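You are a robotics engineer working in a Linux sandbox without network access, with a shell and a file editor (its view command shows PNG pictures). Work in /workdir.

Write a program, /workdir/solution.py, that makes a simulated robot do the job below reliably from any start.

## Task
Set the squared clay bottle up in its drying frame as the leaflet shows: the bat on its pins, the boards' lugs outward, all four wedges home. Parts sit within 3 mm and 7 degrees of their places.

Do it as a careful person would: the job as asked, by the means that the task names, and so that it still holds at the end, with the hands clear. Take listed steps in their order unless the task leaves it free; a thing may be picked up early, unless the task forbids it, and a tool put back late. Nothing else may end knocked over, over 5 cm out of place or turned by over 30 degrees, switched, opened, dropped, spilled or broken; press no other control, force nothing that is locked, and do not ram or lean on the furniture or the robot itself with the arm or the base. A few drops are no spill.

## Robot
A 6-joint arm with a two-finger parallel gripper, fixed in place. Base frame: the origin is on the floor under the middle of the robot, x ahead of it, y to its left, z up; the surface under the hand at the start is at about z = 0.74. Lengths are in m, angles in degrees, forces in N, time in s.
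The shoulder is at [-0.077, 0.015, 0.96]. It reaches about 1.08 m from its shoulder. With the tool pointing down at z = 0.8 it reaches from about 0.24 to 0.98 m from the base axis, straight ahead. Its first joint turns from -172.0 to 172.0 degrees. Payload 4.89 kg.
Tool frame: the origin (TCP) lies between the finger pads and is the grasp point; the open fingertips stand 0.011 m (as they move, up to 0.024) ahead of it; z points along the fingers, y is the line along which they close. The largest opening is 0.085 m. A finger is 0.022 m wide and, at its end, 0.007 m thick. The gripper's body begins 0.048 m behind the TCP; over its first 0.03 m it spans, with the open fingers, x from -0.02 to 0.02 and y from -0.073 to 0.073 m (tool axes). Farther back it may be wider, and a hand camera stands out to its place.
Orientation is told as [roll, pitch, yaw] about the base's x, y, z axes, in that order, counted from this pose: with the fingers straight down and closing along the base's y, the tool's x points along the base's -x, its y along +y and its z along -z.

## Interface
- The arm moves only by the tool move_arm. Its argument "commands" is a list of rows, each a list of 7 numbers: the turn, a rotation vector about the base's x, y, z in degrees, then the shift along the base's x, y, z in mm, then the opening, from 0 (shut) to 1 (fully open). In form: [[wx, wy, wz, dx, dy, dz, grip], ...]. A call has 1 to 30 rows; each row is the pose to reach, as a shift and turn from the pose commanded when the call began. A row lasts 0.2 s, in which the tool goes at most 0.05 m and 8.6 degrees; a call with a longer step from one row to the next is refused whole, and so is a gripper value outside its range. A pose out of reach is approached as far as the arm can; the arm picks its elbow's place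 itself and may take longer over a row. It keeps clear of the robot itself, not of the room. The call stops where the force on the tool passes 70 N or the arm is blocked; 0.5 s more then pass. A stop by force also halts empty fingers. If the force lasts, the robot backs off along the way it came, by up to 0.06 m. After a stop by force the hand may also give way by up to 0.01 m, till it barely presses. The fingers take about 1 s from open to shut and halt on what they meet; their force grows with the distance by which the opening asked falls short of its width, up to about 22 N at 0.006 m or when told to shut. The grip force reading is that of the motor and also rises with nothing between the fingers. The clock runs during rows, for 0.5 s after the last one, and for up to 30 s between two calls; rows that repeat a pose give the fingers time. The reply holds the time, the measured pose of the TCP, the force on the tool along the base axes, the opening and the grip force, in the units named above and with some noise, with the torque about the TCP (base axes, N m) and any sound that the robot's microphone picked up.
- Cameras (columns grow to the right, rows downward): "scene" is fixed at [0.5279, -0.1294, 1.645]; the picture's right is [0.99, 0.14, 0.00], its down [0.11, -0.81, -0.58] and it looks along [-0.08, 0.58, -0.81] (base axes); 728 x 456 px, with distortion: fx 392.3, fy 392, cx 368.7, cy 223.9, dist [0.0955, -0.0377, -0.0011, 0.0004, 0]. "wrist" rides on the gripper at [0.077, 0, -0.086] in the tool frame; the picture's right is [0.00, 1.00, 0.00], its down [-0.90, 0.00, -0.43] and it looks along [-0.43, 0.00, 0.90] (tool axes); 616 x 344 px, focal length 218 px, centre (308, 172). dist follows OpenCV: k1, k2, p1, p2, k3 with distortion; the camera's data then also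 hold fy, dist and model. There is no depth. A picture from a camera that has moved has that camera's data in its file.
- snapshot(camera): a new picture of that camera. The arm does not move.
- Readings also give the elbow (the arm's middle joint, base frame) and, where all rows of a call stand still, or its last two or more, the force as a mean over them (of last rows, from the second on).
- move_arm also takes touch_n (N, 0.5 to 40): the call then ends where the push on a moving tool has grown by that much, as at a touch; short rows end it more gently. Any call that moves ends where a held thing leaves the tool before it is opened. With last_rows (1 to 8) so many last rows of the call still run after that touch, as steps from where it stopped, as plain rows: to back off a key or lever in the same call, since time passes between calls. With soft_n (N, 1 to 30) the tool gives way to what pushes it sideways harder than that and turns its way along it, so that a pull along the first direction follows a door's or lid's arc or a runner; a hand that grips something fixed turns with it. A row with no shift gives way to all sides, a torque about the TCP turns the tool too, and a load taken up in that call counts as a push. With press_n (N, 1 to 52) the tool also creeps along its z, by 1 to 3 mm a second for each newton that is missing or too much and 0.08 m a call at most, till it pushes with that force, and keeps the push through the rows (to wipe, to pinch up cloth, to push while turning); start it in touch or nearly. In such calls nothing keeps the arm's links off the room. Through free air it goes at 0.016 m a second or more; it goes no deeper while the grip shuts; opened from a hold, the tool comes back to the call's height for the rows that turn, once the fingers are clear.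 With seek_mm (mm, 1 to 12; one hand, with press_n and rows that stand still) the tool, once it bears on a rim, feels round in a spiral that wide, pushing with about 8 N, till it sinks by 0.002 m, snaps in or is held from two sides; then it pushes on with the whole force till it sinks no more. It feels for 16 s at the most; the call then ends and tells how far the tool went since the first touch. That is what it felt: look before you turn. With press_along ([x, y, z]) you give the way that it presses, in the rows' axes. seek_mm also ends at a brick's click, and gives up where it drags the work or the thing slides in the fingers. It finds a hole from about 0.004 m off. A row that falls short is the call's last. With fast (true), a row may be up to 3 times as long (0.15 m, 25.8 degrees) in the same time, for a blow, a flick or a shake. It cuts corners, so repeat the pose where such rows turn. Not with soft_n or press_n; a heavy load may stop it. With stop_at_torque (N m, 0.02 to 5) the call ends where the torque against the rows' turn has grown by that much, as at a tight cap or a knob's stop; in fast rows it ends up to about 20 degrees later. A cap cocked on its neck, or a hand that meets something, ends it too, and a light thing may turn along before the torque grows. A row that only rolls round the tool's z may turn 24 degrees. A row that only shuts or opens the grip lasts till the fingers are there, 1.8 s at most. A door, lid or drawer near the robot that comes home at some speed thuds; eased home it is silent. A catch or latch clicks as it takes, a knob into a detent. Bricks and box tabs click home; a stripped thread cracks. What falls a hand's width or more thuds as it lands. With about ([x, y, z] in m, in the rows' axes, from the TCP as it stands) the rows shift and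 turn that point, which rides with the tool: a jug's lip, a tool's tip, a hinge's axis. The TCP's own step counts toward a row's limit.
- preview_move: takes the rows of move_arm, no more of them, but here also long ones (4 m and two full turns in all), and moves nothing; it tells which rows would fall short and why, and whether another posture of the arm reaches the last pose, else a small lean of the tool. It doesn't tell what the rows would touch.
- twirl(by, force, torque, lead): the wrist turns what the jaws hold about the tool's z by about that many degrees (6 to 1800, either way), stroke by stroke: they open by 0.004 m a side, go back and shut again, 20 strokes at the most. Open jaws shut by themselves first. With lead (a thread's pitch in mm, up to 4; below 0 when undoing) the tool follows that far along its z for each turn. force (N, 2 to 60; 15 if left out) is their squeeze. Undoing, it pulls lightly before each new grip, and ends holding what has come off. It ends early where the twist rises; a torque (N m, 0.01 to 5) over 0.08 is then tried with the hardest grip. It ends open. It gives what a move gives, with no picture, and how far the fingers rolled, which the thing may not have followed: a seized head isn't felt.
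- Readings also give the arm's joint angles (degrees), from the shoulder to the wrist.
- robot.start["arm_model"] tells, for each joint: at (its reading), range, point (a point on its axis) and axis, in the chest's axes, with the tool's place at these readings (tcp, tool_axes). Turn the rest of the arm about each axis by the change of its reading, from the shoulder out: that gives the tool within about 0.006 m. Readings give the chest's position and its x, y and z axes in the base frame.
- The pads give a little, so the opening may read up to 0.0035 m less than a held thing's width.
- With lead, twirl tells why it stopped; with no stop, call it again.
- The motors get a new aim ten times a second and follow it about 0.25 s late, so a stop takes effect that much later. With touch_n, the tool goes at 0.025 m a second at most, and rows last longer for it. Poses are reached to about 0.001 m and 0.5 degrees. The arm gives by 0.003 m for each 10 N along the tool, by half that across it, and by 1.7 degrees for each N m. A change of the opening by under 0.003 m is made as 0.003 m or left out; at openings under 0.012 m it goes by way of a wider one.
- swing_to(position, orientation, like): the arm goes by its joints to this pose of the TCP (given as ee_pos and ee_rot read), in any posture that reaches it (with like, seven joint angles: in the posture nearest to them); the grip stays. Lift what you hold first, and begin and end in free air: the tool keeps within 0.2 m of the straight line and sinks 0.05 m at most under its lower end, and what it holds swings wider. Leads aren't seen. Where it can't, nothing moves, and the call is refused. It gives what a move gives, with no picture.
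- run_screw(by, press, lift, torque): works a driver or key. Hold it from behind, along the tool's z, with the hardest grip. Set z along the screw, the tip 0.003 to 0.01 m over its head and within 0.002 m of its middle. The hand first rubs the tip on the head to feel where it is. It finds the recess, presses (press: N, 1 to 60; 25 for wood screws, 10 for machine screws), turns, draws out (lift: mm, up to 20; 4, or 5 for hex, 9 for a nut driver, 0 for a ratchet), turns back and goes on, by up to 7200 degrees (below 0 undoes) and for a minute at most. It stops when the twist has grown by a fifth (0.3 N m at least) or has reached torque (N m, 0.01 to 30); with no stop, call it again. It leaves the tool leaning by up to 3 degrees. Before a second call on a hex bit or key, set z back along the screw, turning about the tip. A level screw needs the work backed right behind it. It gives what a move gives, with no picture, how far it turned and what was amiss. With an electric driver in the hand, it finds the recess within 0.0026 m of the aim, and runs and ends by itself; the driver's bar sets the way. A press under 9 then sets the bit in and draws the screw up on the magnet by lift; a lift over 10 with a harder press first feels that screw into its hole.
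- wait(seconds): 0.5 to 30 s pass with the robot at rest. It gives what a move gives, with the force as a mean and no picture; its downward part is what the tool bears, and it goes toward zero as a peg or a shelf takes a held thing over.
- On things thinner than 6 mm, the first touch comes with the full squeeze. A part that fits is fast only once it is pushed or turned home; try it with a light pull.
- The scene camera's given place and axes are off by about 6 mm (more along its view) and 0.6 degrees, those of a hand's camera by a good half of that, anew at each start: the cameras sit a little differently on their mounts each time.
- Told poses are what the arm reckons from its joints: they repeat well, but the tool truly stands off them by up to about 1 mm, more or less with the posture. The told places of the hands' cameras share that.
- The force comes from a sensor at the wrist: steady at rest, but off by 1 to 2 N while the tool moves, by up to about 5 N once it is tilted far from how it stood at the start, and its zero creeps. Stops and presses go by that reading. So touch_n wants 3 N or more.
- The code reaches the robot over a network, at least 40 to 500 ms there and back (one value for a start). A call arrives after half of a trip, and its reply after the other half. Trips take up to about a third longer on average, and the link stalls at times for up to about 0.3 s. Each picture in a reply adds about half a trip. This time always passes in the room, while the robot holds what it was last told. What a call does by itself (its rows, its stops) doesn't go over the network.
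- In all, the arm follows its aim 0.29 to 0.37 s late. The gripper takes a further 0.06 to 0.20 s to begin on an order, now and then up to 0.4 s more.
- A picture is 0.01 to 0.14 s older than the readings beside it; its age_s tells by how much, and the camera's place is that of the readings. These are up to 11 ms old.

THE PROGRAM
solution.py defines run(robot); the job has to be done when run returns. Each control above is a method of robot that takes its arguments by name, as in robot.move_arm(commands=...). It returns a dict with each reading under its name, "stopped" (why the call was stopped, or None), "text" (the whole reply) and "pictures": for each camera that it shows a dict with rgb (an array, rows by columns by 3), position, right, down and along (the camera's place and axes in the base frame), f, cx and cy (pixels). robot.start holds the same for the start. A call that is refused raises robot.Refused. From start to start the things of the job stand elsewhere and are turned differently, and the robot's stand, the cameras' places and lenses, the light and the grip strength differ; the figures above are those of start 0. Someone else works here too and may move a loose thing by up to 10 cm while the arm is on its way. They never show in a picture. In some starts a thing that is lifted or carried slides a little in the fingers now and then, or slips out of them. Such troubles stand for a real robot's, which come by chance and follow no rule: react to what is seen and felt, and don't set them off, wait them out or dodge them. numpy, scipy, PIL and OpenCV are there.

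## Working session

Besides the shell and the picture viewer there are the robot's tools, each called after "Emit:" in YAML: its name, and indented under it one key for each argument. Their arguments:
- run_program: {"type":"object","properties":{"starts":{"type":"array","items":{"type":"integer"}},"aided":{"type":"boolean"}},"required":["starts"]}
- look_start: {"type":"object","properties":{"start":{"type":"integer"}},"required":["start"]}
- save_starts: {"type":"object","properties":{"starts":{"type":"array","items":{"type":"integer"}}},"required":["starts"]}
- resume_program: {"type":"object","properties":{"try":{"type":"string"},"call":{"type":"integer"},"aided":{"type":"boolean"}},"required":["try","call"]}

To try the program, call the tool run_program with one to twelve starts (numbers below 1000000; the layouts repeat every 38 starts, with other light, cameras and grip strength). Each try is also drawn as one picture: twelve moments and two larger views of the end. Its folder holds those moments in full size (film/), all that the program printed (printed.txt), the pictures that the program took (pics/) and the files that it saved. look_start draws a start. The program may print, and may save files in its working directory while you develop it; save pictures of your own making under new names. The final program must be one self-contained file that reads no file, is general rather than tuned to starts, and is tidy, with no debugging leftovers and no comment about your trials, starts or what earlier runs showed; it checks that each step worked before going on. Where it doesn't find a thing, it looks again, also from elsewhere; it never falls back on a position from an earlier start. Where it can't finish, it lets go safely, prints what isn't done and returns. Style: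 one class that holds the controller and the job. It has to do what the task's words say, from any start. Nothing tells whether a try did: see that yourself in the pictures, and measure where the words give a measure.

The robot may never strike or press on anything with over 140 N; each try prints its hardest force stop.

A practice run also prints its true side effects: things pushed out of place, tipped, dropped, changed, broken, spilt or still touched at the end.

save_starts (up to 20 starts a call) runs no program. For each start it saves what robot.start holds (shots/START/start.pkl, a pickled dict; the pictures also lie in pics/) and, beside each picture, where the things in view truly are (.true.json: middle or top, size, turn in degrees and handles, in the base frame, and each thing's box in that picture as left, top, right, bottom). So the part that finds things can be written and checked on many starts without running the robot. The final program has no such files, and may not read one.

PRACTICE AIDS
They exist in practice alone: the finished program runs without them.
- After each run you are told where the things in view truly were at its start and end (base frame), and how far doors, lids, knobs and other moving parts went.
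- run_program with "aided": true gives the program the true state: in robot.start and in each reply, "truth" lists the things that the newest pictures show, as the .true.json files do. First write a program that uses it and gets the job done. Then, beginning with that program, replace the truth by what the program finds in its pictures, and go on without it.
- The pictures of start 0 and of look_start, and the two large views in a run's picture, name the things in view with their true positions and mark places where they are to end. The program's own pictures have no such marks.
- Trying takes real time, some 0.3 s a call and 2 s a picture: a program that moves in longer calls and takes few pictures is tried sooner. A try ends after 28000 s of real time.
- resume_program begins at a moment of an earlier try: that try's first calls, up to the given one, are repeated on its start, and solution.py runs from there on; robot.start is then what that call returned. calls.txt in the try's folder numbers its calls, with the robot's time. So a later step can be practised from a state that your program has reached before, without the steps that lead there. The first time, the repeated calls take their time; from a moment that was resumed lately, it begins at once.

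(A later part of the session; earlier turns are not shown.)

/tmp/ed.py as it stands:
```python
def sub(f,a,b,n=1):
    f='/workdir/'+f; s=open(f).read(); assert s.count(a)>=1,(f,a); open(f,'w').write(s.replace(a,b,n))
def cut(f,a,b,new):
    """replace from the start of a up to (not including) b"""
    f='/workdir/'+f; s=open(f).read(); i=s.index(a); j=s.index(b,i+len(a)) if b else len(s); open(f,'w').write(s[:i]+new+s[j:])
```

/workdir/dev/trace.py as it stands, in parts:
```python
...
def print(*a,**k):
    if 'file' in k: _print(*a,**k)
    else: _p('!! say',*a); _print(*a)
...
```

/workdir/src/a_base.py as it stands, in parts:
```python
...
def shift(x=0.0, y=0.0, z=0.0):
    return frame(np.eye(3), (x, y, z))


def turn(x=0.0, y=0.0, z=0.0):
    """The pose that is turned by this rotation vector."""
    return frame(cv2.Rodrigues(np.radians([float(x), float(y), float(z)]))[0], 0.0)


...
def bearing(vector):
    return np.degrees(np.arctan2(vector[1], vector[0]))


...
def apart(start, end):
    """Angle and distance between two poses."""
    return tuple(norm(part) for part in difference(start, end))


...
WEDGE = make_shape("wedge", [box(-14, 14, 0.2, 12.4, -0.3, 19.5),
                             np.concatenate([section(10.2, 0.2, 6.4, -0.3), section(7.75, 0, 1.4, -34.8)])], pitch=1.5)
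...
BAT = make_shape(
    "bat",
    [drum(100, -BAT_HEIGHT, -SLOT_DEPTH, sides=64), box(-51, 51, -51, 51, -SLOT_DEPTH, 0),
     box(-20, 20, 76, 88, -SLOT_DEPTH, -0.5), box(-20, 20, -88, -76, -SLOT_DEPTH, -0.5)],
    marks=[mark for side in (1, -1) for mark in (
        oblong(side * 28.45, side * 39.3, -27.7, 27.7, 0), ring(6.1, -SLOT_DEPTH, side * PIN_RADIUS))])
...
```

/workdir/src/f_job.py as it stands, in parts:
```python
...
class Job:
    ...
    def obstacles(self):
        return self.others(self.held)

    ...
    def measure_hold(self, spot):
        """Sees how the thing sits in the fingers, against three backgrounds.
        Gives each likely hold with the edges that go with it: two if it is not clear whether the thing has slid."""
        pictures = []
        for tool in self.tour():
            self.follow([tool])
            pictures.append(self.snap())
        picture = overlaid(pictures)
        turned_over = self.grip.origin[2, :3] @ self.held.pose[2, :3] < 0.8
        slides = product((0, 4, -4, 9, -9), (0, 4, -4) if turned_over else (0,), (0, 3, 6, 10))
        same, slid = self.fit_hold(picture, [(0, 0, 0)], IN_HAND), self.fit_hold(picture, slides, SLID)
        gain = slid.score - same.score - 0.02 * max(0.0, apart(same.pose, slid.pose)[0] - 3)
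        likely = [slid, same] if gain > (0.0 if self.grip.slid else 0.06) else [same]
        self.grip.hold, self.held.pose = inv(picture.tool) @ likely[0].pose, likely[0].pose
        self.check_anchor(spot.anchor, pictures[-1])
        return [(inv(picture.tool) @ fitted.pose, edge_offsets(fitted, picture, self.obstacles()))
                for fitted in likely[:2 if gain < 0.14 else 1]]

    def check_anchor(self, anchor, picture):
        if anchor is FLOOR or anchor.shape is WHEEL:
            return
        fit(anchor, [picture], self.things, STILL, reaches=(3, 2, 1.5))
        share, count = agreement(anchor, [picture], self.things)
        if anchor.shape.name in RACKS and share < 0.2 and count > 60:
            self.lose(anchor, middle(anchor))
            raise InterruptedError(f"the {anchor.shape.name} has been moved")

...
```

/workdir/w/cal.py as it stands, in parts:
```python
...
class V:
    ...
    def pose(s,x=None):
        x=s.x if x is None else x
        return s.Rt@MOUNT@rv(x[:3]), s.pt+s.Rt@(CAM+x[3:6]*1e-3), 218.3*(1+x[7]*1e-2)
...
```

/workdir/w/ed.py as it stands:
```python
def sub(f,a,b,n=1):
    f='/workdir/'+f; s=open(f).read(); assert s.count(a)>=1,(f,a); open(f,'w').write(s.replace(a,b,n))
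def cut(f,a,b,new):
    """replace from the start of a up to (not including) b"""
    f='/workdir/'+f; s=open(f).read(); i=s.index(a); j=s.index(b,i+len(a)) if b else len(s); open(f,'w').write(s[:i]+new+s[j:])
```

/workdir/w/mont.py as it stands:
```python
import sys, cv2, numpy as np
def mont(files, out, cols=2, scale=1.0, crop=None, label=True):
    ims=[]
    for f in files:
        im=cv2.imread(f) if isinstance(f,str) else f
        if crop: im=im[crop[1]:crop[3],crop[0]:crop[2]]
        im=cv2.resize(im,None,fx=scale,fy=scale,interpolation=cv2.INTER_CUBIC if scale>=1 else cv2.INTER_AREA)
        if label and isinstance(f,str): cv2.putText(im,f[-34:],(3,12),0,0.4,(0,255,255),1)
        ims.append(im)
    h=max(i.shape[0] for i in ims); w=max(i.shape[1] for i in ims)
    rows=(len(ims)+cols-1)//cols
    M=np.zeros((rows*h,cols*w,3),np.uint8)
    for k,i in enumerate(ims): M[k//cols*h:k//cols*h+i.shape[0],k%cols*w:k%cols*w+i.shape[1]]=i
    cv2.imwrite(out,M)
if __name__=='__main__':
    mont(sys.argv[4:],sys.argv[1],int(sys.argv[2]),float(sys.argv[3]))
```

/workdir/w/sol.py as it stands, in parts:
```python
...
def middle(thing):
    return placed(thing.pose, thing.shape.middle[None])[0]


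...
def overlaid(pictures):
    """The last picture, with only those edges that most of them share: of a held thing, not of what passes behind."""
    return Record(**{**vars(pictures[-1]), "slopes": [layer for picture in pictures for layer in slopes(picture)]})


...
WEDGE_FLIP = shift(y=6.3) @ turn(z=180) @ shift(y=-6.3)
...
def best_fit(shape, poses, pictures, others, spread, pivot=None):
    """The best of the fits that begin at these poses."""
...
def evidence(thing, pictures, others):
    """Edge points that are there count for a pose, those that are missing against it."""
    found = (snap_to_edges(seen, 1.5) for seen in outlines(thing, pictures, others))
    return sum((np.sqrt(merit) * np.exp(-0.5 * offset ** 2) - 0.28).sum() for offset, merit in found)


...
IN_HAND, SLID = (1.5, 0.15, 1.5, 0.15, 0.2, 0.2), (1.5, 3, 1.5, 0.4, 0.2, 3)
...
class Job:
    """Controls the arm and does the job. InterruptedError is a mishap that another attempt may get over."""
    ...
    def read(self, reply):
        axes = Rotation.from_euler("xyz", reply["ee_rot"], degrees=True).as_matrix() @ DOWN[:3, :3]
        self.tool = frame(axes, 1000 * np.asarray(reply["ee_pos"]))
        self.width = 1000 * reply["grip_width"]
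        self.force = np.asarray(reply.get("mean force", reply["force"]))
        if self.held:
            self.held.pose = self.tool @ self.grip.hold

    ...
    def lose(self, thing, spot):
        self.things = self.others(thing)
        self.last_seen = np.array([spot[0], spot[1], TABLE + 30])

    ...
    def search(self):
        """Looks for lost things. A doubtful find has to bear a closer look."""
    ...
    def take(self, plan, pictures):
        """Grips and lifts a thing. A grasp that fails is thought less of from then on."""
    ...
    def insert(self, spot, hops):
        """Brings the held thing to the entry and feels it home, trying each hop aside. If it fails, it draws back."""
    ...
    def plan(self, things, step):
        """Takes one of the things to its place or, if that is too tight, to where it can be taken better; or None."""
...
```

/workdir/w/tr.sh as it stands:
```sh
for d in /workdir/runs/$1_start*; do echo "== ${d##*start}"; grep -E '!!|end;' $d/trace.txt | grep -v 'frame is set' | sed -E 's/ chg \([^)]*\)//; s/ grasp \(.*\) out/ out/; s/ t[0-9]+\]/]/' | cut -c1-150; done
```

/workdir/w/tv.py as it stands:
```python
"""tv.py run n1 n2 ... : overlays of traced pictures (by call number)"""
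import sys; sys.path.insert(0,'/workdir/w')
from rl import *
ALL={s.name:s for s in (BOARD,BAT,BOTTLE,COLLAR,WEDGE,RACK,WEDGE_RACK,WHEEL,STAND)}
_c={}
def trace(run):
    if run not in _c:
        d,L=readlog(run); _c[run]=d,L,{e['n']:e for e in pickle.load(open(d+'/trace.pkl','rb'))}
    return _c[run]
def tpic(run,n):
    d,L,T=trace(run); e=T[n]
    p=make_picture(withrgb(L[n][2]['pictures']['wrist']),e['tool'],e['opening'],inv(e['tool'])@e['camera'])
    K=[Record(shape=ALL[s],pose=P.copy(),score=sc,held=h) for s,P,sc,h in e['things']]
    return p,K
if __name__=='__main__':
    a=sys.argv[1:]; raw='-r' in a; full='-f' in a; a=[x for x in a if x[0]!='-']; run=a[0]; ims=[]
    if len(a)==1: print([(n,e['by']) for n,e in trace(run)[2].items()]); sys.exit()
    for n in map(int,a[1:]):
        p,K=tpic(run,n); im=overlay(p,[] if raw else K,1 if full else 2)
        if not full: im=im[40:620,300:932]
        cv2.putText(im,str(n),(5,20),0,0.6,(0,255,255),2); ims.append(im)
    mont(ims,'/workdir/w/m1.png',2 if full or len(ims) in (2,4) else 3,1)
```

```bash
cd /workdir && cat > w/t_flip.py <<'E'
import sys,re; sys.path.insert(0,'/workdir/w')
from tv import *
import tv
for d in sys.argv[1:]:
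    d=os.path.abspath(d)
    if not os.path.exists(d+'/trace.pkl'): continue
    tv._c.clear(); _,L,T=trace(d); txt=open(d+'/trace.txt').read().split('\n'); o={'wedge':[],'board':[]}
    for l in txt:
        if 'hold same' not in l: continue
        n=int(re.match(r'\[(\d+)',l)[1]); ns=[m for m in T if m<=n][-3:]; P=[tpic(d,m)[0] for m in ns]; K=tpic(d,ns[-1])[1]
        h=[k for k in K if k.held]
        if not h or h[0].shape.name not in o: continue
        h=h[0]; p=overlaid(P); O=[k for k in K if k is not h]; pivot=p.tool@shift(z=12)@turn(y=bearing(-p.tool[2,[2,0]]))
        s=[best_fit(h.shape,[h.pose@f],[p],O,SLID,pivot) for f in h.shape.flips]; e=[evidence(t,[p],O) for t in s]
        o[h.shape.name].append('%.2f/%.0f'%(s[0].score-max(t.score for t in s[1:]),e[0]-max(e[1:])))
    print(os.path.basename(d),'W',*o['wedge'],'\n      B',*o['board'],flush=True)
E
export OMP_NUM_THREADS=1 OPENBLAS_NUM_THREADS=1; (python w/t_flip.py runs/025_* runs/026_* > /tmp/o1.txt 2>&1 &  python w/t_flip.py runs/027_* runs/024_* > /tmp/o2.txt 2>&1; wait); cat /tmp/o1.txt /tmp/o2.txt | cut -c1-230
```

```text
025_start29 W 0.24/27 0.30/27 0.27/26 0.25/26 
      B 0.18/0 0.10/38 -0.03/14 0.06/34 0.11/-1 -0.02/22 0.13/-10 0.11/1 -0.06/6
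025_start31 W 0.29/28 0.30/30 0.34/31 0.32/32 
      B 0.02/6 0.11/7 0.02/5 -0.00/21 0.02/7 -0.03/20 0.10/3 -0.07/15
025_start32 W 
      B 0.04/8 0.16/38 -0.10/-29 -0.00/-7 0.08/3
025_start33 W 0.31/30 0.24/25 0.19/22 0.23/23 
      B 0.03/7 0.12/8 0.08/-3 0.01/16 0.14/19 -0.03/20 0.10/1 -0.04/16
025_start34 W 0.32/30 0.26/26 0.34/31 0.29/27 
      B 0.02/7 0.14/9 0.13/-10 0.04/24 0.14/19 -0.01/24 0.14/0 -0.05/19
025_start35 W 
      B 0.11/6 0.11/6 0.00/15 0.01/21 0.14/4 -0.05/21
026_start26 W 0.27/24 0.33/31 0.28/26 0.27/24 
      B 0.05/26 0.11/16 0.04/22 0.05/11 -0.01/22 0.14/-11 0.27/30 -0.01/23
026_start28 W 0.19/19 0.38/39 0.26/26 0.28/26 
      B 0.14/20 0.12/8 0.02/4 -0.01/20 0.00/18 -0.05/20 0.02/7 -0.06/20
026_start32 W 0.31/32 0.37/32 0.28/26 0.36/33 
      B 0.08/7 0.10/33 -0.01/-6 0.13/16 0.04/25 0.16/3 -0.04/21 0.12/-7 -0.05/19
026_start35 W 0.28/26 0.36/30 0.33/33 0.37/32 
      B 0.11/5 0.10/5 0.02/18 0.01/21 0.15/-6 -0.05/23 0.19/11 -0.07/21
026_start36 W 0.25/22 0.32/29 0.33/33 0.35/35 
      B 0.12/3 0.07/27 0.17/21 0.01/22 0.17/21 0.00/19 0.15/4 0.28/29 -0.06/18
026_start37 W 0.28/26 0.32/30 0.32/30 0.35/35 
      B 0.12/35 0.12/-7 0.05/29 0.02/9 -0.02/25 0.07/5 -0.06/21
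027_start138 W 0.37/35 0.26/25 0.20/22 0.29/26 
      B 0.03/7 0.09/31 0.04/9 0.05/31 0.11/-1 0.15/0 -0.02/26 0.03/-5 -0.05/18
027_start239 W -0.26/-26 -0.25/-25 -0.27/-26 -0.27/-26 0.21/26 0.25/28 0.21/25 0.23/26 -0.20/-21 -0.23/-23 -0.23/-23 -0.22/-23 0.14/10 0.15/12 0.13/9 0.15/13 0.35/35 -0.14/-17 -0.20/-21 -0.21/-22 -0.23/-24 -0.35/-29 -0.37/-32 -0.4
      B 0.00/10 0.02/21 0.18/4 0.15/19 0.02/25 0.08/11 0.23/23 -0.05/19 -0.02/14 -0.04/21
027_start340 W 0.33/33 0.32/28 0.27/25 0.29/28 
      B 0.09/1 0.05/28 0.14/19 0.04/25 0.13/16 -0.04/23 0.13/-10 0.15/20 -0.04/24
027_start441 W 
      B
027_start542 W 0.29/26 0.20/21 0.36/31 0.29/26 
      B 0.13/9 -0.04/12 -0.03/17 0.17/18 -0.02/21 0.07/9 -0.01/-10 -0.08/16
027_start643 W 0.25/24 0.30/28 0.27/25 0.13/26 0.34/33 0.24/25 
      B 0.04/5 0.11/7 0.12/3 0.00/26 -0.01/14 -0.04/21 0.18/12 -0.06/18
024_start23 W 0.29/29 0.27/28 0.35/32 0.30/29 
      B 0.08/-2 0.01/6 0.06/32 0.10/12 -0.02/23 0.09/35 -0.07/19
024_start25 W 0.33/30 0.29/25 0.32/28 0.25/24 
      B 0.12/2 0.04/27 0.07/6 -0.02/18 0.15/16 -0.04/22 0.01/3 0.25/25 -0.08/19
024_start26 W 0.28/24 0.33/30 0.27/25 0.30/28 
      B 0.11/31 0.11/15 0.05/28 0.17/11 -0.02/23 0.16/4 0.25/31 0.27/33 0.25/31 -0.05/4 -0.13/5 -0.11/5 -0.12/5 0.08/3 0.12/10 -0.05/21
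024_start27 W 0.21/21 0.34/32 0.24/24 0.27/28 
      B 0.07/26 0.14/8 0.03/24 -0.05/14 -0.01/25 -0.02/17 -0.04/20
024_start28 W 0.27/27 0.24/24 0.29/27 0.34/31 
      B 0.03/25 0.12/8 0.15/15 0.20/7 0.03/7 0.01/22 0.01/5 -0.01/19 0.02/6 -0.05/21
024_start7 W 0.20/24 0.19/19 0.32/33 0.25/25 0.27/26 
      B 0.01/5 0.03/21 0.15/20 0.15/20 -0.03/20 0.09/3 -0.08/13 0.11/4 -0.09/12
```

```bash
cd /workdir && python - <<'E'
import sys; sys.path.insert(0,'/workdir/w')
from ed import sub,cut
f='src/f_job.py'
sub(f,'''        self.check_anchor(spot.anchor, pictures[-1])
        return [(inv''','''        if self.held.shape is WEDGE:
            self.check_blade(likely[0], picture)
        self.check_anchor(spot.anchor, pictures[-1])
        return [(inv''')
sub(f,'''    def check_anchor(self, anchor, picture):''','''    def check_blade(self, fitted, picture):
        """Out of the rack, a wedge shows for certain on which side its blade is."""
        twin = best_fit(WEDGE, [fitted.pose @ WEDGE_FLIP], [picture], self.obstacles(), SLID)
        if twin.score > fitted.score + 0.1:
            self.grip.hold, self.held.pose = inv(picture.tool) @ twin.pose, twin.pose
            raise InterruptedError("the wedge is the wrong way round in the fingers")

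    def check_anchor(self, anchor, picture):''')
E
python build.py log trace; awk 'length>120' src/*.py
```

```text
1990 lines
```

Emit:
run_program:
  starts: [239,441,643,1000,1003,1006]

```text
start 239: the program ran to its end; ended at 1459 s after 611 calls; force stops 0; side effects: none; picture: runs/028_start239/film.png
truly, at the start (base frame, m): slotted bat middle [0.508, 0.674, 0.783], turned -32.0 degrees; squared clay bottle middle [0.753, 0.325, 0.815], turned 150.0 degrees; wooden collar middle [0.9, 0.461, 0.748], turned -57.0 degrees; drying board middle [0.486, 0.28, 0.746], turned 156.0 degrees; drying board middle [0.997, 0.299, 0.749], turned -175.0 degrees; drying board middle [0.943, 0.112, 0.746], turned 38.0 degrees; drying board middle [0.747, 0.533, 0.746], turned -68.0 degrees; red wedge middle [0.296, 0.726, 0.777], turned -45.0 degrees; red wedge middle [0.33, 0.76, 0.777], turned -45.0 degrees; red wedge middle [0.364, 0.793, 0.777], turned -45.0 degrees; red wedge middle [0.398, 0.827, 0.777], turned -45.0 degrees
truly, at the end (base frame, m): slotted bat middle [0.587, 0.446, 0.798], turned -45.0 degrees; squared clay bottle middle [0.588, 0.446, 0.887], turned -135.0 degrees; wooden collar middle [0.588, 0.446, 0.894], turned 135.0 degrees; drying board middle [0.614, 0.473, 0.852], turned 136.0 degrees; drying board middle [0.614, 0.419, 0.852], turned 46.0 degrees; drying board middle [0.56, 0.472, 0.852], turned -135.0 degrees; drying board middle [0.561, 0.42, 0.852], turned -45.0 degrees; red wedge middle [0.62, 0.415, 0.895], turned 45.0 degrees; red wedge middle [0.62, 0.478, 0.895], turned 135.0 degrees; red wedge middle [0.555, 0.478, 0.895], turned -135.0 degrees; red wedge middle [0.556, 0.414, 0.895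], turned -45.0 degrees; bat rest middle [0.508, 0.674, 0.755], turned -57.0 degrees
The drying frame is set up.

start 441: the program ran to its end; ended at 1135 s after 553 calls; force stops 0; side effects: none; picture: runs/028_start441/film.png
truly, at the start (base frame, m): slotted bat middle [0.377, 0.707, 0.783], turned -51.0 degrees; squared clay bottle middle [0.474, 0.315, 0.815], turned -173.0 degrees; wooden collar middle [0.685, 0.466, 0.748], turned -44.0 degrees; drying board middle [0.842, 0.33, 0.749], turned 138.0 degrees; drying board middle [0.604, 0.267, 0.769], turned -135.0 degrees; drying board middle [0.595, 0.586, 0.746], turned 59.0 degrees; drying board middle [0.813, 0.215, 0.746], turned -43.0 degrees; red wedge middle [0.05, 0.739, 0.777], turned -76.0 degrees; red wedge middle [0.096, 0.751, 0.777], turned -76.0 degrees; red wedge middle [0.143, 0.762, 0.777], turned -76.0 degrees; red wedge middle [0.189, 0.774, 0.777], turned -76.0 degrees
truly, at the end (base frame, m): slotted bat middle [0.445, 0.516, 0.798], turned -45.0 degrees; squared clay bottle middle [0.445, 0.516, 0.887], turned -44.0 degrees; wooden collar middle [0.446, 0.516, 0.894], turned -135.0 degrees; drying board middle [0.472, 0.49, 0.852], turned 45.0 degrees; drying board middle [0.472, 0.543, 0.852], turned 135.0 degrees; drying board middle [0.418, 0.49, 0.852], turned -44.0 degrees; drying board middle [0.419, 0.543, 0.852], turned -134.0 degrees; red wedge middle [0.414, 0.484, 0.895], turned -44.0 degrees; red wedge middle [0.478, 0.549, 0.895], turned 135.0 degrees; red wedge middle [0.413, 0.549, 0.895], turned -134.0 degrees; red wedge middle [0.478, 0.485, 0.895], turned 45.0 degrees; bat rest middle [0.377, 0.707, 0.755], turned -76.0 degrees
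Trying again: the board slipped out of the fingers.
The drying frame is set up.

start 643: the program ran to its end; ended at 1267 s after 521 calls; force stops 0; side effects: none; picture: runs/028_start643/film.png
truly, at the start (base frame, m): slotted bat middle [0.287, 0.648, 0.783], turned 0.0 degrees; squared clay bottle middle [0.388, 0.32, 0.815], turned 127.0 degrees; wooden collar middle [0.603, 0.504, 0.748], turned -131.0 degrees; drying board middle [0.374, 0.178, 0.746], turned -31.0 degrees; drying board middle [0.553, 0.298, 0.746], turned -37.0 degrees; drying board middle [0.769, 0.062, 0.749], turned -169.0 degrees; drying board middle [0.769, 0.393, 0.746], turned 50.0 degrees; red wedge middle [0.119, 0.752, 0.777], turned -33.0 degrees; red wedge middle [0.146, 0.792, 0.777], turned -33.0 degrees; red wedge middle [0.172, 0.832, 0.777], turned -33.0 degrees; red wedge middle [0.198, 0.872, 0.777], turned -33.0 degrees; wedge rack middle [0.162, 0.817, 0.762], turned -33.0 degrees
truly, at the end (base frame, m): slotted bat middle [0.41, 0.481, 0.798], turned -45.0 degrees; squared clay bottle middle [0.41, 0.481, 0.887], turned -136.0 degrees; wooden collar middle [0.41, 0.482, 0.894], turned -136.0 degrees; drying board middle [0.437, 0.455, 0.852], turned 45.0 degrees; drying board middle [0.437, 0.507, 0.852], turned 135.0 degrees; drying board middle [0.383, 0.508, 0.852], turned -136.0 degrees; drying board middle [0.383, 0.455, 0.852], turned -46.0 degrees; red wedge middle [0.378, 0.45, 0.895], turned -46.0 degrees; red wedge middle [0.378, 0.514, 0.895], turned -136.0 degrees; red wedge middle [0.442, 0.449, 0.895], turned 45.0 degrees; red wedge middle [0.442, 0.512, 0.895], turned 135.0 degrees; bat rest middle [0.287, 0.648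, 0.755], turned -25.0 degrees
The drying frame is set up.

start 1000: the program ran to its end; ended at 1172 s after 574 calls; force stops 0; side effects: none; picture: runs/028_start1000/film.png
truly, at the start (base frame, m): slotted bat middle [0.294, 0.738, 0.783], turned -2.0 degrees; squared clay bottle middle [0.338, 0.342, 0.815], turned 48.0 degrees; wooden collar middle [0.654, 0.552, 0.748], turned -52.0 degrees; drying board middle [0.523, 0.105, 0.746], turned 113.0 degrees; drying board middle [0.381, 0.166, 0.746], turned -30.0 degrees; drying board middle [0.454, 0.386, 0.746], turned -87.0 degrees; drying board middle [0.606, 0.343, 0.766], turned -155.0 degrees; red wedge middle [0.008, 0.792, 0.777], turned -62.0 degrees; red wedge middle [0.05, 0.815, 0.777], turned -62.0 degrees; red wedge middle [0.092, 0.838, 0.777], turned -62.0 degrees; red wedge middle [0.134, 0.861, 0.777], turned -62.0 degrees; wedge rack middle [0.077, 0.83, 0.762], turned -62.0 degrees
truly, at the end (base frame, m): slotted bat middle [0.375, 0.516, 0.798], turned -45.0 degrees; squared clay bottle middle [0.374, 0.516, 0.887], turned 135.0 degrees; wooden collar middle [0.375, 0.516, 0.894], turned 135.0 degrees; drying board middle [0.402, 0.542, 0.852], turned 134.0 degrees; drying board middle [0.349, 0.489, 0.852], turned -45.0 degrees; drying board middle [0.401, 0.489, 0.852], turned 45.0 degrees; drying board middle [0.348, 0.543, 0.852], turned -135.0 degrees; red wedge middle [0.407, 0.484, 0.895], turned 45.0 degrees; red wedge middle [0.408, 0.548, 0.895], turned 135.0 degrees; red wedge middle [0.343, 0.549, 0.895], turned -135.0 degrees; red wedge middle [0.343, 0.484, 0.895], turned -45.0 degrees; bat rest middle [0.294, 0.738, 0.755], turned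 -27.0 degrees
Trying again: the bottle slipped out of the fingers.
The drying frame is set up.

start 1003: the program ran to its end; ended at 1467 s after 573 calls; force stops 0; side effects: none; picture: runs/028_start1003/film.png
truly, at the start (base frame, m): slotted bat middle [0.262, 0.703, 0.783], turned -21.0 degrees; squared clay bottle middle [0.371, 0.421, 0.815], turned 37.0 degrees; wooden collar middle [0.689, 0.531, 0.748], turned -52.0 degrees; drying board middle [0.506, 0.462, 0.746], turned 87.0 degrees; drying board middle [0.76, 0.45, 0.749], turned -102.0 degrees; drying board middle [0.43, 0.27, 0.746], turned 12.0 degrees; drying board middle [0.697, 0.132, 0.746], turned -6.0 degrees; red wedge middle [0.101, 0.82, 0.777], turned -32.0 degrees; red wedge middle [0.127, 0.86, 0.777], turned -32.0 degrees; red wedge middle [0.152, 0.901, 0.777], turned -32.0 degrees; red wedge middle [0.178, 0.941, 0.777], turned -32.0 degrees
truly, at the end (base frame, m): slotted bat middle [0.41, 0.551, 0.798], turned -45.0 degrees; squared clay bottle middle [0.41, 0.552, 0.887], turned -45.0 degrees; wooden collar middle [0.411, 0.551, 0.894], turned 135.0 degrees; drying board middle [0.436, 0.524, 0.852], turned 45.0 degrees; drying board middle [0.384, 0.524, 0.852], turned -45.0 degrees; drying board middle [0.384, 0.579, 0.852], turned -135.0 degrees; drying board middle [0.437, 0.578, 0.852], turned 135.0 degrees; red wedge middle [0.443, 0.52, 0.895], turned 45.0 degrees; red wedge middle [0.443, 0.583, 0.895], turned 135.0 degrees; red wedge middle [0.379, 0.584, 0.895], turned -135.0 degrees; red wedge middle [0.379, 0.519, 0.895], turned -45.0 degrees; bat rest middle [0.262, 0.703, 0.755], turned -46.0 degrees; leaflet middle [0.509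, 0.907, 0.873], turned -56.0 degrees
The drying frame is set up.

start 1006: the program ran to its end; ended at 1151 s after 497 calls; force stops 0; side effects: none; picture: runs/028_start1006/film.png
truly, at the start (base frame, m): slotted bat middle [0.347, 0.845, 0.783], turned -44.0 degrees; squared clay bottle middle [0.427, 0.284, 0.815], turned -82.0 degrees; wooden collar middle [0.672, 0.564, 0.748], turned -22.0 degrees; drying board middle [0.583, 0.389, 0.746], turned 37.0 degrees; drying board middle [0.829, 0.332, 0.798], turned -49.0 degrees; drying board middle [0.367, 0.419, 0.746], turned 123.0 degrees; drying board middle [0.708, 0.163, 0.746], turned 104.0 degrees; red wedge middle [0.027, 0.772, 0.777], turned -58.0 degrees; red wedge middle [0.067, 0.797, 0.777], turned -58.0 degrees; red wedge middle [0.108, 0.822, 0.777], turned -58.0 degrees; red wedge middle [0.148, 0.847, 0.777], turned -58.0 degrees; wedge rack middle [0.093, 0.813, 0.762], turned -58.0 degrees
truly, at the end (base frame, m): slotted bat middle [0.446, 0.587, 0.798], turned -45.0 degrees; squared clay bottle middle [0.446, 0.588, 0.887], turned 45.0 degrees; wooden collar middle [0.447, 0.587, 0.894], turned -135.0 degrees; drying board middle [0.42, 0.56, 0.852], turned -45.0 degrees; drying board middle [0.473, 0.613, 0.852], turned 134.0 degrees; drying board middle [0.473, 0.56, 0.852], turned 46.0 degrees; drying board middle [0.419, 0.613, 0.852], turned -135.0 degrees; red wedge middle [0.414, 0.619, 0.895], turned -135.0 degrees; red wedge middle [0.479, 0.618, 0.895], turned 134.0 degrees; red wedge middle [0.415, 0.555, 0.895], turned -44.0 degrees; red wedge middle [0.478, 0.555, 0.895], turned 45.0 degrees; bat rest middle [0.347, 0.845, 0.755],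 turned -69.0 degrees
The drying frame is set up.
```

```bash
cd /workdir && bash w/tr.sh 028; cat > w/t_slips.py <<'E'
import sys,re; sys.path.insert(0,'/workdir/w')
from rl import *
N=0
for d in sorted(glob.glob('/workdir/runs/0[2-9][0-9]_start*')):
    if not os.path.exists(d+'/trace.pkl'): continue
    N+=1; txt=open(d+'/trace.txt').read().split('\n'); take=None
    for i,l in enumerate(txt):
        m=re.match(r'\[(\d+) t\d+\] take (\w+) cost \S+ to (.*) grasp',l)
        if m: take=m; last=[x for x in txt[:i] if 'refit True' in x][-1]
        if 'slipped' in l:
            n=int(re.match(r'\[(\d+)',l)[1]); a=np.array(eval(re.search(r'\w(\[.*?\])',last[8:])[1])); b=np.array(eval(re.search(r'\w(\[.*?\])',txt[i-1][8:])[1]))
            f=[x for x in txt[i:] if re.search(r'found \w',x)]
            print(os.path.basename(d),take[2],'to',take[3],'call +%d'%(n-int(take[1])),'way %.0f up %.0f'%(norm((b-a)[:2]),b[2]-a[2]),'->',f[0].split('found ')[1].split('|')[0][:60] if f else None)
print(N)
E
python w/t_slips.py
```

```text
== 1000
[132]   weight 1.30 !!
[193] !! lose bottle[338, 342, 860] 0.50 Linf t1
[193] !! say Trying again: the bottle slipped out of the fingers.
[193] !! search [338. 342. 770.]
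[298] take board cost 10.7 to !! table out 1
[406]   kept 0.32 of 320 !!
[407]   insert bat 1 False short 102.7 !!
[413]   hold same 0.45 slid 0.73 (0.4 0.4 -2.6 | 2.6 -1.1 0.1) w14.0 !! SLID
[574] end; real 884 s, cpu 79 s, pictures 178, MB 308
== 1003
[27] !! move away bottle[372, 421, 815] 0.56 Linf t0
[32] take bottle cost 3.1 to !! table out 1
[192]   weight 1.28 !!
[573] end; real 1019 s, cpu 77 s, pictures 175, MB 308
== 1006
[109]   weight 1.66 !!
[266]   weight 1.45 !!
[295]   weight 1.27 !!
[497] end; real 826 s, cpu 61 s, pictures 151, MB 312
== 239
[125] take board cost 9.2 to !! table out 1
[134]   weight 1.37 !!
[246] take board cost 10.5 to !! table out 1
[335] !! make room board[997, 298, 749] 0.57 L135 t90
[335] !! drag board[997, 298, 749] 0.57 L135 t90 [  30. -167.    0.] (994.5 297.9 776.3 | 0.0 150.0 0.0)
[343] !! lose board[997, 298, 749] 0.57 L135 t90
[343] !! dragged [999. 131. 824.] [ 1.8 -0.1 -0.9]
[343] !! search [1018.  181.  770.]
[353] !! make room board[1026, 131, 749] 0.55 L110 t90
[353] !! drag board[1026, 131, 749] 0.55 L110 t90 [-92. -77.   0.] (1023.7 130.0 776.2 | -26.1 148.0 7.0)
[361] !! lose board[1026, 131, 749] 0.55 L110 t90
[361] !! dragged [908.  44. 824.] [ 1.2 -0.1 -0.4]
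[361] !! search [962.  77. 770.]
[611] end; real 1036 s, cpu 105 s, pictures 187, MB 314
== 441
[117]   hold same 0.51 slid 0.64 (-0.1 1.2 -0.4 | 3.4 0.1 0.4) w54.0 !! SLID
[138]   weight 1.27 !!
[180]   kept 0.40 of 137 !!
[212]   hold same 0.25 slid 0.69 (0.3 4.0 -1.2 | 2.4 -0.2 0.9) w54.0 !! SLID
[296] !! lose board[528, 432, 893] 0.46 L66 t2
[296] !! say Trying again: the board slipped out of the fingers.
[296] !! search [528. 432. 770.]
[352]   weight 1.30 !!
[553] end; real 866 s, cpu 83 s, pictures 168, MB 311
== 643
[73]   weight 1.31 !!
[82]   hold same 0.42 slid 0.69 (0.5 3.6 -2.6 | 2.7 -0.3 -0.1) w54.0 !! SLID
[102]   weight 1.32 !!
[266]   hold same 0.29 slid 0.72 (-0.2 1.9 -6.1 | 0.7 0.2 -0.3) w54.0 !! SLID
[291]   weight 1.55 !!
[330]   hold same 0.31 slid 0.71 (-0.4 -4.1 -4.0 | -2.3 0.1 -1.7) w54.0 !! SLID
[430]   hold same 0.27 slid 0.61 (-0.0 -0.4 -3.0 | 1.0 0.1 -0.1) w28.0 !! SLID
[500]   hold same 0.50 slid 0.74 (-0.0 0.8 -4.0 | 1.1 -0.1 0.1) w28.0 !! SLID
[521] end; real 922 s, cpu 68 s, pictures 159, MB 313
020_start12 bat to wheel call +8 way 115 up 55 -> bat[330, 683, 792] 0.68 L0 t5~ 
021_start16 bottle to bat call +9 way 17 up 110 -> bottle[606, 397, 768] 0.25 L0 t90 
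021_start16 board to board rack call +8 way 1 up 116 -> board[900, 385, 746] 0.63 L67 t84 
021_start17 board to board rack call +9 way 28 up 117 -> board[615, -235, 746] 0.72 L100 t84 
021_start17 board to board rack call +8 way 1 up 109 -> board[781, -388, 746] 0.76 L104 t84 
021_start21 bat to wheel call +13 way 225 up 54 -> bat[449, 449, 811] 0.61 L0 t9~ 
023_start13 bat to wheel call +9 way 218 up 56 -> bat[380, 513, 812] 0.65 L0 t2~ 
023_start13 bottle to bat call +8 way 0 up 45 -> bottle[282, 411, 815] 0.49 L0 t0 
023_start13 board to board rack call +8 way 1 up 45 -> board[641, 96, 749] 0.63 L69 t90 
023_start15 board to board rack call +9 way 68 up 119 -> board[709, 172, 746] 0.72 L110 t84 
023_start15 board to bat call +9 way 162 up 198 -> board[721, 435, 818] 0.27 L8 t6~ 
023_start15 board to board rack call +9 way 122 up 112 -> board[626, 482, 761] 0.60 L12 t78~ 
023_start15 board to board rack call +17 way 180 up 98 -> board[657, 368, 773] 0.48 L30 t97~ 
023_start15 wedge to collar call +9 way 312 up 179 -> wedge[320, 769, 746] 0.47 L21 t90 
023_start15 wedge to wedge rack call +8 way 51 up 104 -> wedge[111, 734, 746] 0.49 L70 t90 
023_start15 wedge to !! table call +9 way 9 up 45 -> wedge[55, 763, 746] 0.54 L96 t90 
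023_start7 board to board rack call +10 way 10 up 114 -> board[801, 109, 746] 0.68 L61 t84 
023_start7 wedge to collar call +9 way 300 up 224 -> wedge[438, 599, 746] 0.46 L38 t90 
025_start29 board to board rack call +9 way 55 up 124 -> board[971, 262, 749] 0.57 L57 t90 
027_start542 bottle to bat call +9 way 0 up 46 -> bottle[717, -117, 776] 0.56 Linf t91~ 
027_start542 board to bat call +9 way 0 up 45 -> board[600, -355, 806] 0.57 L46 t0 
027_start542 board to bat call +9 way 0 up 45 -> board[600, -365, 812] 0.63 L13 t13~ 
027_start542 collar to bat call +10 way 8 up 238 -> collar[799, -169, 748] 0.58 Linf t0 
027_start643 bottle to bat call +8 way 1 up 45 -> bottle[387, 320, 815] 0.47 Linf t0 
027_start643 wedge to collar call +10 way 277 up 225 -> wedge[439, 588, 746] 0.56 L41 t90 
027_start643 wedge to collar call +10 way 135 up 180 -> wedge[152, 678, 746] 0.56 L48 t90 
028_start1000 bottle to bat call +9 way 0 up 45 -> bottle[340, 342, 815] 0.49 Linf t0 
028_start441 board to bat call +10 way 230 up 87 -> board[561, 434, 779] 0.60 L45 t59~ 
48
```

```bash
cd /workdir && cat build.py dev/log.py && cat > dev/drop.py <<'E'
_DROP=Record(rng=None,left=None,count=0)
_ODDS={'bat':.3,'bottle':.25,'collar':.5,'board':.22,'wedge':.4}
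_take0,_send0=Job.take,Job.send
def _take(self,plan,pictures):
    if _DROP.rng is None: _DROP.rng=np.random.default_rng(int(abs(self.mount).sum()*1e6)%2**31)
    _DROP.left=None
    if _DROP.count<6 and _DROP.rng.random()<_ODDS[plan.thing.shape.name]: _DROP.left=int(_DROP.rng.integers(5,42))
    return _take0(self,plan,pictures)
def _send(self,poses,**options):
    moving=apart(poses[0],poses[-1])[1]>0.01 or apart(self.tool,poses[0])[1]>0.01
    if options and self.held: _DROP.left=None
    if not self.held or _DROP.left is None or not moving: return _send0(self,poses,**options)
    if _DROP.left>=len(poses):
        _DROP.left-=len(poses); return _send0(self,poses)
    k,_DROP.left=_DROP.left,None; _DROP.count+=1
    if k: _send0(self,poses[:k])
    lost,self.held=self.held,None; opening=self.opening; self.opening=min(85.,self.grip.width+(3.5 if lost.shape is BAT else 7))
    _send0(self,[self.tool]*4); self.opening=opening; _send0(self,[self.tool]*3)
    self.lose(lost,middle(lost))
    raise InterruptedError(f"(test) let the {lost.shape.name} fall")
Job.take,Job.send=_take,_send
E
python build.py log drop trace
```

```text
import sys,glob
parts=sorted(glob.glob('/workdir/src/[a-y]_*.py'))
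s=''.join(open(p).read() for p in parts)
open('/workdir/w/sol.py','w').write(s)
for tail in sys.argv[1:]: s+='\n\n'+open(f'/workdir/dev/{tail}.py').read()
open('/workdir/solution.py','w').write(s); print(len(s.splitlines()),'lines')
import pickle as _pickle, time as _time
cv2.setNumThreads(1)
np.set_printoptions(precision=2, suppress=True, linewidth=170)
class _Logged:
    def __init__(s, robot):
        s.r=robot; s.Refused=robot.Refused; s.start=robot.start; s.n=0; s.L=[]; s.extra=[]
        s._put('start',{},robot.start)
    def _put(s,name,kw,r):
        s.last=r
        s.L.append((name,kw,r if isinstance(r,str) else {**r,'pictures':{c:{k:v for k,v in p.items() if k!='rgb'} for c,p in r.get('pictures',{}).items()}}))
    def save(s):
        if type(s.r).__name__=='Replay': return
        with open('log.pkl','wb') as f: _pickle.dump(s.L,f)
    def __getattr__(s,name):
        def call(**kw):
            s.n+=1
            try: r=getattr(s.r,name)(**kw)
            except s.Refused as e: s._put(name,kw,str(e)); raise
            s._put(name,kw,r); return r
        return call
2013 lines
```

Emit:
run_program:
  starts: [2001,2002,2003,2004,2005,2006]
  aided: true

```text
start 2001: the program ran to its end; ended at 1622 s after 638 calls; force stops 0; side effects: none; picture: runs/029_start2001/film.png
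truly, at the start (base frame, m): slotted bat middle [0.427, 0.625, 0.783], turned -35.0 degrees; squared clay bottle middle [0.608, 0.519, 0.815], turned -13.0 degrees; wooden collar middle [0.803, 0.432, 0.748], turned 71.0 degrees; drying board middle [0.589, 0.267, 0.746], turned 158.0 degrees; drying board middle [0.812, -0.017, 0.746], turned 121.0 degrees; drying board middle [0.93, 0.296, 0.746], turned -90.0 degrees; drying board middle [0.84, 0.018, 0.764], turned -64.0 degrees; red wedge middle [0.178, 0.621, 0.777], turned -28.0 degrees; red wedge middle [0.2, 0.663, 0.777], turned -28.0 degrees; red wedge middle [0.223, 0.706, 0.777], turned -28.0 degrees; red wedge middle [0.246, 0.748, 0.777], turned -28.0 degrees; wedge rack middle [0.215, 0.69, 0.762], turned -28.0 degrees
truly, at the end (base frame, m): slotted bat middle [0.516, 0.375, 0.798], turned -45.0 degrees; squared clay bottle middle [0.516, 0.374, 0.887], turned 135.0 degrees; wooden collar middle [0.517, 0.375, 0.894], turned 135.0 degrees; drying board middle [0.543, 0.348, 0.852], turned 45.0 degrees; drying board middle [0.49, 0.348, 0.852], turned -45.0 degrees; drying board middle [0.543, 0.401, 0.852], turned 135.0 degrees; drying board middle [0.489, 0.401, 0.852], turned -135.0 degrees; red wedge middle [0.485, 0.407, 0.895], turned -135.0 degrees; red wedge middle [0.549, 0.406, 0.895], turned 134.0 degrees; red wedge middle [0.484, 0.342, 0.895], turned -45.0 degrees; red wedge middle [0.548, 0.343, 0.895], turned 45.0 degrees; bat rest middle [0.427, 0.625, 0.755], turned -60.0 degrees
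Trying again: (test) let the board fall.
Trying again: (test) let the board fall.
The drying frame is set up.

start 2002: the program ran to its end; ended at 621 s after 195 calls; force stops 0; side effects: df board is still touched; picture: runs/029_start2002/film.png
truly, at the start (base frame, m): slotted bat middle [0.434, 0.601, 0.783], turned -31.0 degrees; squared clay bottle middle [0.353, 0.404, 0.815], turned -135.0 degrees; wooden collar middle [0.771, 0.431, 0.748], turned 54.0 degrees; drying board middle [0.766, 0.024, 0.798], turned -145.0 degrees; drying board middle [0.521, 0.155, 0.746], turned 17.0 degrees; drying board middle [0.94, 0.358, 0.746], turned 81.0 degrees; drying board middle [0.656, 0.307, 0.746], turned -43.0 degrees; red wedge middle [0.241, 0.706, 0.777], turned -44.0 degrees; red wedge middle [0.274, 0.74, 0.777], turned -44.0 degrees; red wedge middle [0.308, 0.775, 0.777], turned -44.0 degrees; red wedge middle [0.341, 0.809, 0.777], turned -44.0 degrees
truly, at the end (base frame, m): slotted bat middle [0.552, 0.41, 0.798], turned -45.0 degrees; squared clay bottle middle [0.353, 0.404, 0.815], turned -135.0 degrees; wooden collar middle [0.771, 0.431, 0.748], turned 54.0 degrees; drying board middle [0.806, 0.305, 0.767], turned 77.0 degrees; drying board middle [0.586, 0.373, 1.017], turned -133.0 degrees; drying board middle [0.94, 0.358, 0.746], turned 81.0 degrees; drying board middle [0.656, 0.307, 0.746], turned -43.0 degrees; red wedge middle [0.241, 0.706, 0.777], turned -44.0 degrees; red wedge middle [0.274, 0.74, 0.777], turned -44.0 degrees; red wedge middle [0.308, 0.775, 0.777], turned -44.0 degrees; red wedge middle [0.341, 0.809, 0.777], turned -44.0 degrees; bat rest middle [0.434, 0.601, 0.755], turned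 -56.0 degrees
Trying again: (test) let the board fall.
Trying again: (test) let the board fall.
Giving up: I can't find every board. Not done: board 1, board 2, bottle, board 3, board 4, collar, wedge 1, wedge 2, wedge 3, wedge 4.

start 2003: the program ran to its end; ended at 1904 s after 848 calls; force stops 0; side effects: none; picture: runs/029_start2003/film.png
truly, at the start (base frame, m): slotted bat middle [0.453, 0.757, 0.783], turned -24.0 degrees; squared clay bottle middle [0.657, 0.679, 0.815], turned 21.0 degrees; wooden collar middle [0.814, 0.529, 0.748], turned -31.0 degrees; drying board middle [0.735, 0.137, 0.749], turned 161.0 degrees; drying board middle [0.674, 0.364, 0.798], turned -42.0 degrees; drying board middle [0.813, 0.139, 0.749], turned 150.0 degrees; drying board middle [0.446, 0.282, 0.746], turned 76.0 degrees; red wedge middle [0.136, 0.746, 0.777], turned -61.0 degrees; red wedge middle [0.177, 0.769, 0.777], turned -61.0 degrees; red wedge middle [0.219, 0.793, 0.777], turned -61.0 degrees; red wedge middle [0.261, 0.816, 0.777], turned -61.0 degrees
truly, at the end (base frame, m): slotted bat middle [0.552, 0.552, 0.798], turned -45.0 degrees; squared clay bottle middle [0.551, 0.552, 0.887], turned -46.0 degrees; wooden collar middle [0.551, 0.552, 0.894], turned -45.0 degrees; drying board middle [0.525, 0.525, 0.852], turned -46.0 degrees; drying board middle [0.578, 0.578, 0.852], turned 135.0 degrees; drying board middle [0.578, 0.525, 0.852], turned 45.0 degrees; drying board middle [0.525, 0.578, 0.852], turned -136.0 degrees; red wedge middle [0.583, 0.584, 0.895], turned 134.0 degrees; red wedge middle [0.519, 0.584, 0.895], turned -135.0 degrees; red wedge middle [0.519, 0.52, 0.895], turned -46.0 degrees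; red wedge middle [0.583, 0.521, 0.895], turned 45.0 degrees; bat rest middle [0.453, 0.757, 0.755], turned -49.0 degrees
Trying again: (test) let the wedge fall.
Trying again: (test) let the wedge fall.
Trying again: (test) let the wedge fall.
Trying again: (test) let the wedge fall.
Trying again: a wedge is not where it was.
Trying again: (test) let the wedge fall.
Trying again: (test) let the wedge fall.
The drying frame is set up.

start 2004: the program ran to its end; ended at 2061 s after 890 calls; force stops 0; side effects: none; picture: runs/029_start2004/film.png
truly, at the start (base frame, m): slotted bat middle [0.278, 0.741, 0.783], turned -35.0 degrees; squared clay bottle middle [0.545, 0.398, 0.815], turned 116.0 degrees; wooden collar middle [0.688, 0.591, 0.748], turned -179.0 degrees; drying board middle [0.317, 0.447, 0.746], turned -2.0 degrees; drying board middle [0.588, 0.094, 0.76], turned 66.0 degrees; drying board middle [0.505, 0.215, 0.749], turned -159.0 degrees; drying board middle [0.6, 0.128, 0.746], turned -24.0 degrees; red wedge middle [0.013, 0.773, 0.777], turned -52.0 degrees; red wedge middle [0.051, 0.803, 0.777], turned -52.0 degrees; red wedge middle [0.089, 0.832, 0.777], turned -52.0 degrees; red wedge middle [0.126, 0.862, 0.777], turned -52.0 degrees
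truly, at the end (base frame, m): slotted bat middle [0.411, 0.551, 0.798], turned -45.0 degrees; squared clay bottle middle [0.411, 0.551, 0.887], turned -136.0 degrees; wooden collar middle [0.412, 0.551, 0.894], turned -45.0 degrees; drying board middle [0.437, 0.524, 0.852], turned 45.0 degrees; drying board middle [0.384, 0.578, 0.852], turned -136.0 degrees; drying board middle [0.437, 0.578, 0.852], turned 134.0 degrees; drying board middle [0.384, 0.525, 0.852], turned -45.0 degrees; red wedge middle [0.379, 0.519, 0.895], turned -45.0 degrees; red wedge middle [0.444, 0.52, 0.895], turned 45.0 degrees; red wedge middle [0.444, 0.583, 0.895], turned 135.0 degrees; red wedge middle [0.38, 0.583, 0.895], turned -136.0 degrees; bat rest middle [0.278, 0.741, 0.755], turned -60.0 degrees
Trying again: the bat slipped out of the fingers.
Trying again: the board slipped out of the fingers.
Trying again: the board slipped out of the fingers.
Trying again: (test) let the collar fall.
Trying again: (test) let the wedge fall.
Trying again: (test) let the wedge fall.
Trying again: (test) let the wedge fall.
Trying again: (test) let the wedge fall.
Trying again: the wedge is the wrong way round in the fingers.
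The drying frame is set up.

start 2005: the program ran to its end; ended at 1931 s after 877 calls; force stops 0; side effects: none; picture: runs/029_start2005/film.png
truly, at the start (base frame, m): slotted bat middle [0.411, 0.695, 0.783], turned -13.0 degrees; squared clay bottle middle [0.414, 0.354, 0.815], turned -59.0 degrees; wooden collar middle [0.6, 0.341, 0.748], turned 133.0 degrees; drying board middle [0.874, 0.376, 0.746], turned -28.0 degrees; drying board middle [0.908, 0.285, 0.749], turned 158.0 degrees; drying board middle [0.641, 0.535, 0.746], turned -63.0 degrees; red wedge middle [0.139, 0.693, 0.777], turned -16.0 degrees; red wedge middle [0.152, 0.739, 0.777], turned -16.0 degrees; red wedge middle [0.165, 0.785, 0.777], turned -16.0 degrees; red wedge middle [0.179, 0.831, 0.777], turned -16.0 degrees; wedge rack middle [0.16, 0.768, 0.762], turned -16.0 degrees
truly, at the end (base frame, m): slotted bat middle [0.481, 0.481, 0.798], turned -45.0 degrees; squared clay bottle middle [0.48, 0.482, 0.887], turned 45.0 degrees; wooden collar middle [0.481, 0.48, 0.894], turned -135.0 degrees; drying board middle [0.454, 0.454, 0.852], turned -45.0 degrees; drying board middle [0.454, 0.507, 0.852], turned -135.0 degrees; drying board middle [0.508, 0.455, 0.852], turned 45.0 degrees; drying board middle [0.508, 0.507, 0.852], turned 134.0 degrees; red wedge middle [0.513, 0.512, 0.895], turned 134.0 degrees; red wedge middle [0.448, 0.512, 0.895], turned -135.0 degrees; red wedge middle [0.448, 0.449, 0.895], turned -45.0 degrees; red wedge middle [0.512, 0.448, 0.895], turned 45.0 degrees; bat rest middle [0.411, 0.694, 0.755], turned -38.0 degrees
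Trying again: the bat slipped out of the fingers.
Trying again: (test) let the board fall.
Trying again: the wedge slipped out of the fingers.
Trying again: (test) let the wedge fall.
Trying again: the wedge slipped out of the fingers.
Trying again: the wedge slipped out of the fingers.
Trying again: (test) let the wedge fall.
Trying again: (test) let the wedge fall.
The drying frame is set up.

start 2006: the program ran to its end; ended at 2015 s after 849 calls; force stops 0; side effects: none; picture: runs/029_start2006/film.png
truly, at the start (base frame, m): slotted bat middle [0.354, 0.724, 0.783], turned -27.0 degrees; squared clay bottle middle [0.685, 0.184, 0.815], turned 95.0 degrees; wooden collar middle [0.713, 0.579, 0.748], turned -2.0 degrees; drying board middle [0.848, 0.467, 0.746], turned 44.0 degrees; drying board middle [0.634, 0.327, 0.746], turned 124.0 degrees; drying board middle [0.402, 0.405, 0.746], turned -141.0 degrees; drying board middle [0.501, 0.375, 0.746], turned 135.0 degrees; red wedge middle [0.082, 0.768, 0.777], turned -49.0 degrees; red wedge middle [0.118, 0.799, 0.777], turned -49.0 degrees; red wedge middle [0.154, 0.83, 0.777], turned -49.0 degrees; red wedge middle [0.191, 0.861, 0.777], turned -49.0 degrees
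truly, at the end (base frame, m): slotted bat middle [0.481, 0.552, 0.798], turned -45.0 degrees; squared clay bottle middle [0.481, 0.552, 0.887], turned -136.0 degrees; wooden collar middle [0.481, 0.552, 0.894], turned 45.0 degrees; drying board middle [0.455, 0.525, 0.852], turned -45.0 degrees; drying board middle [0.508, 0.578, 0.852], turned 135.0 degrees; drying board middle [0.508, 0.525, 0.852], turned 45.0 degrees; drying board middle [0.455, 0.579, 0.852], turned -135.0 degrees; red wedge middle [0.449, 0.52, 0.895], turned -45.0 degrees; red wedge middle [0.513, 0.52, 0.895], turned 45.0 degrees; red wedge middle [0.449, 0.584, 0.895], turned -135.0 degrees; red wedge middle [0.513, 0.583, 0.895], turned 135.0 degrees; bat rest middle [0.354, 0.724, 0.755], turned -52.0 degrees
Trying again: (test) let the bat fall.
Trying again: (test) let the board fall.
Trying again: (test) let the board fall.
Trying again: (test) let the wedge fall.
Trying again: the wedge slipped out of the fingers.
Trying again: (test) let the wedge fall.
Trying again: (test) let the wedge fall.
Trying again: the wedge slipped out of the fingers.
The drying frame is set up.
```

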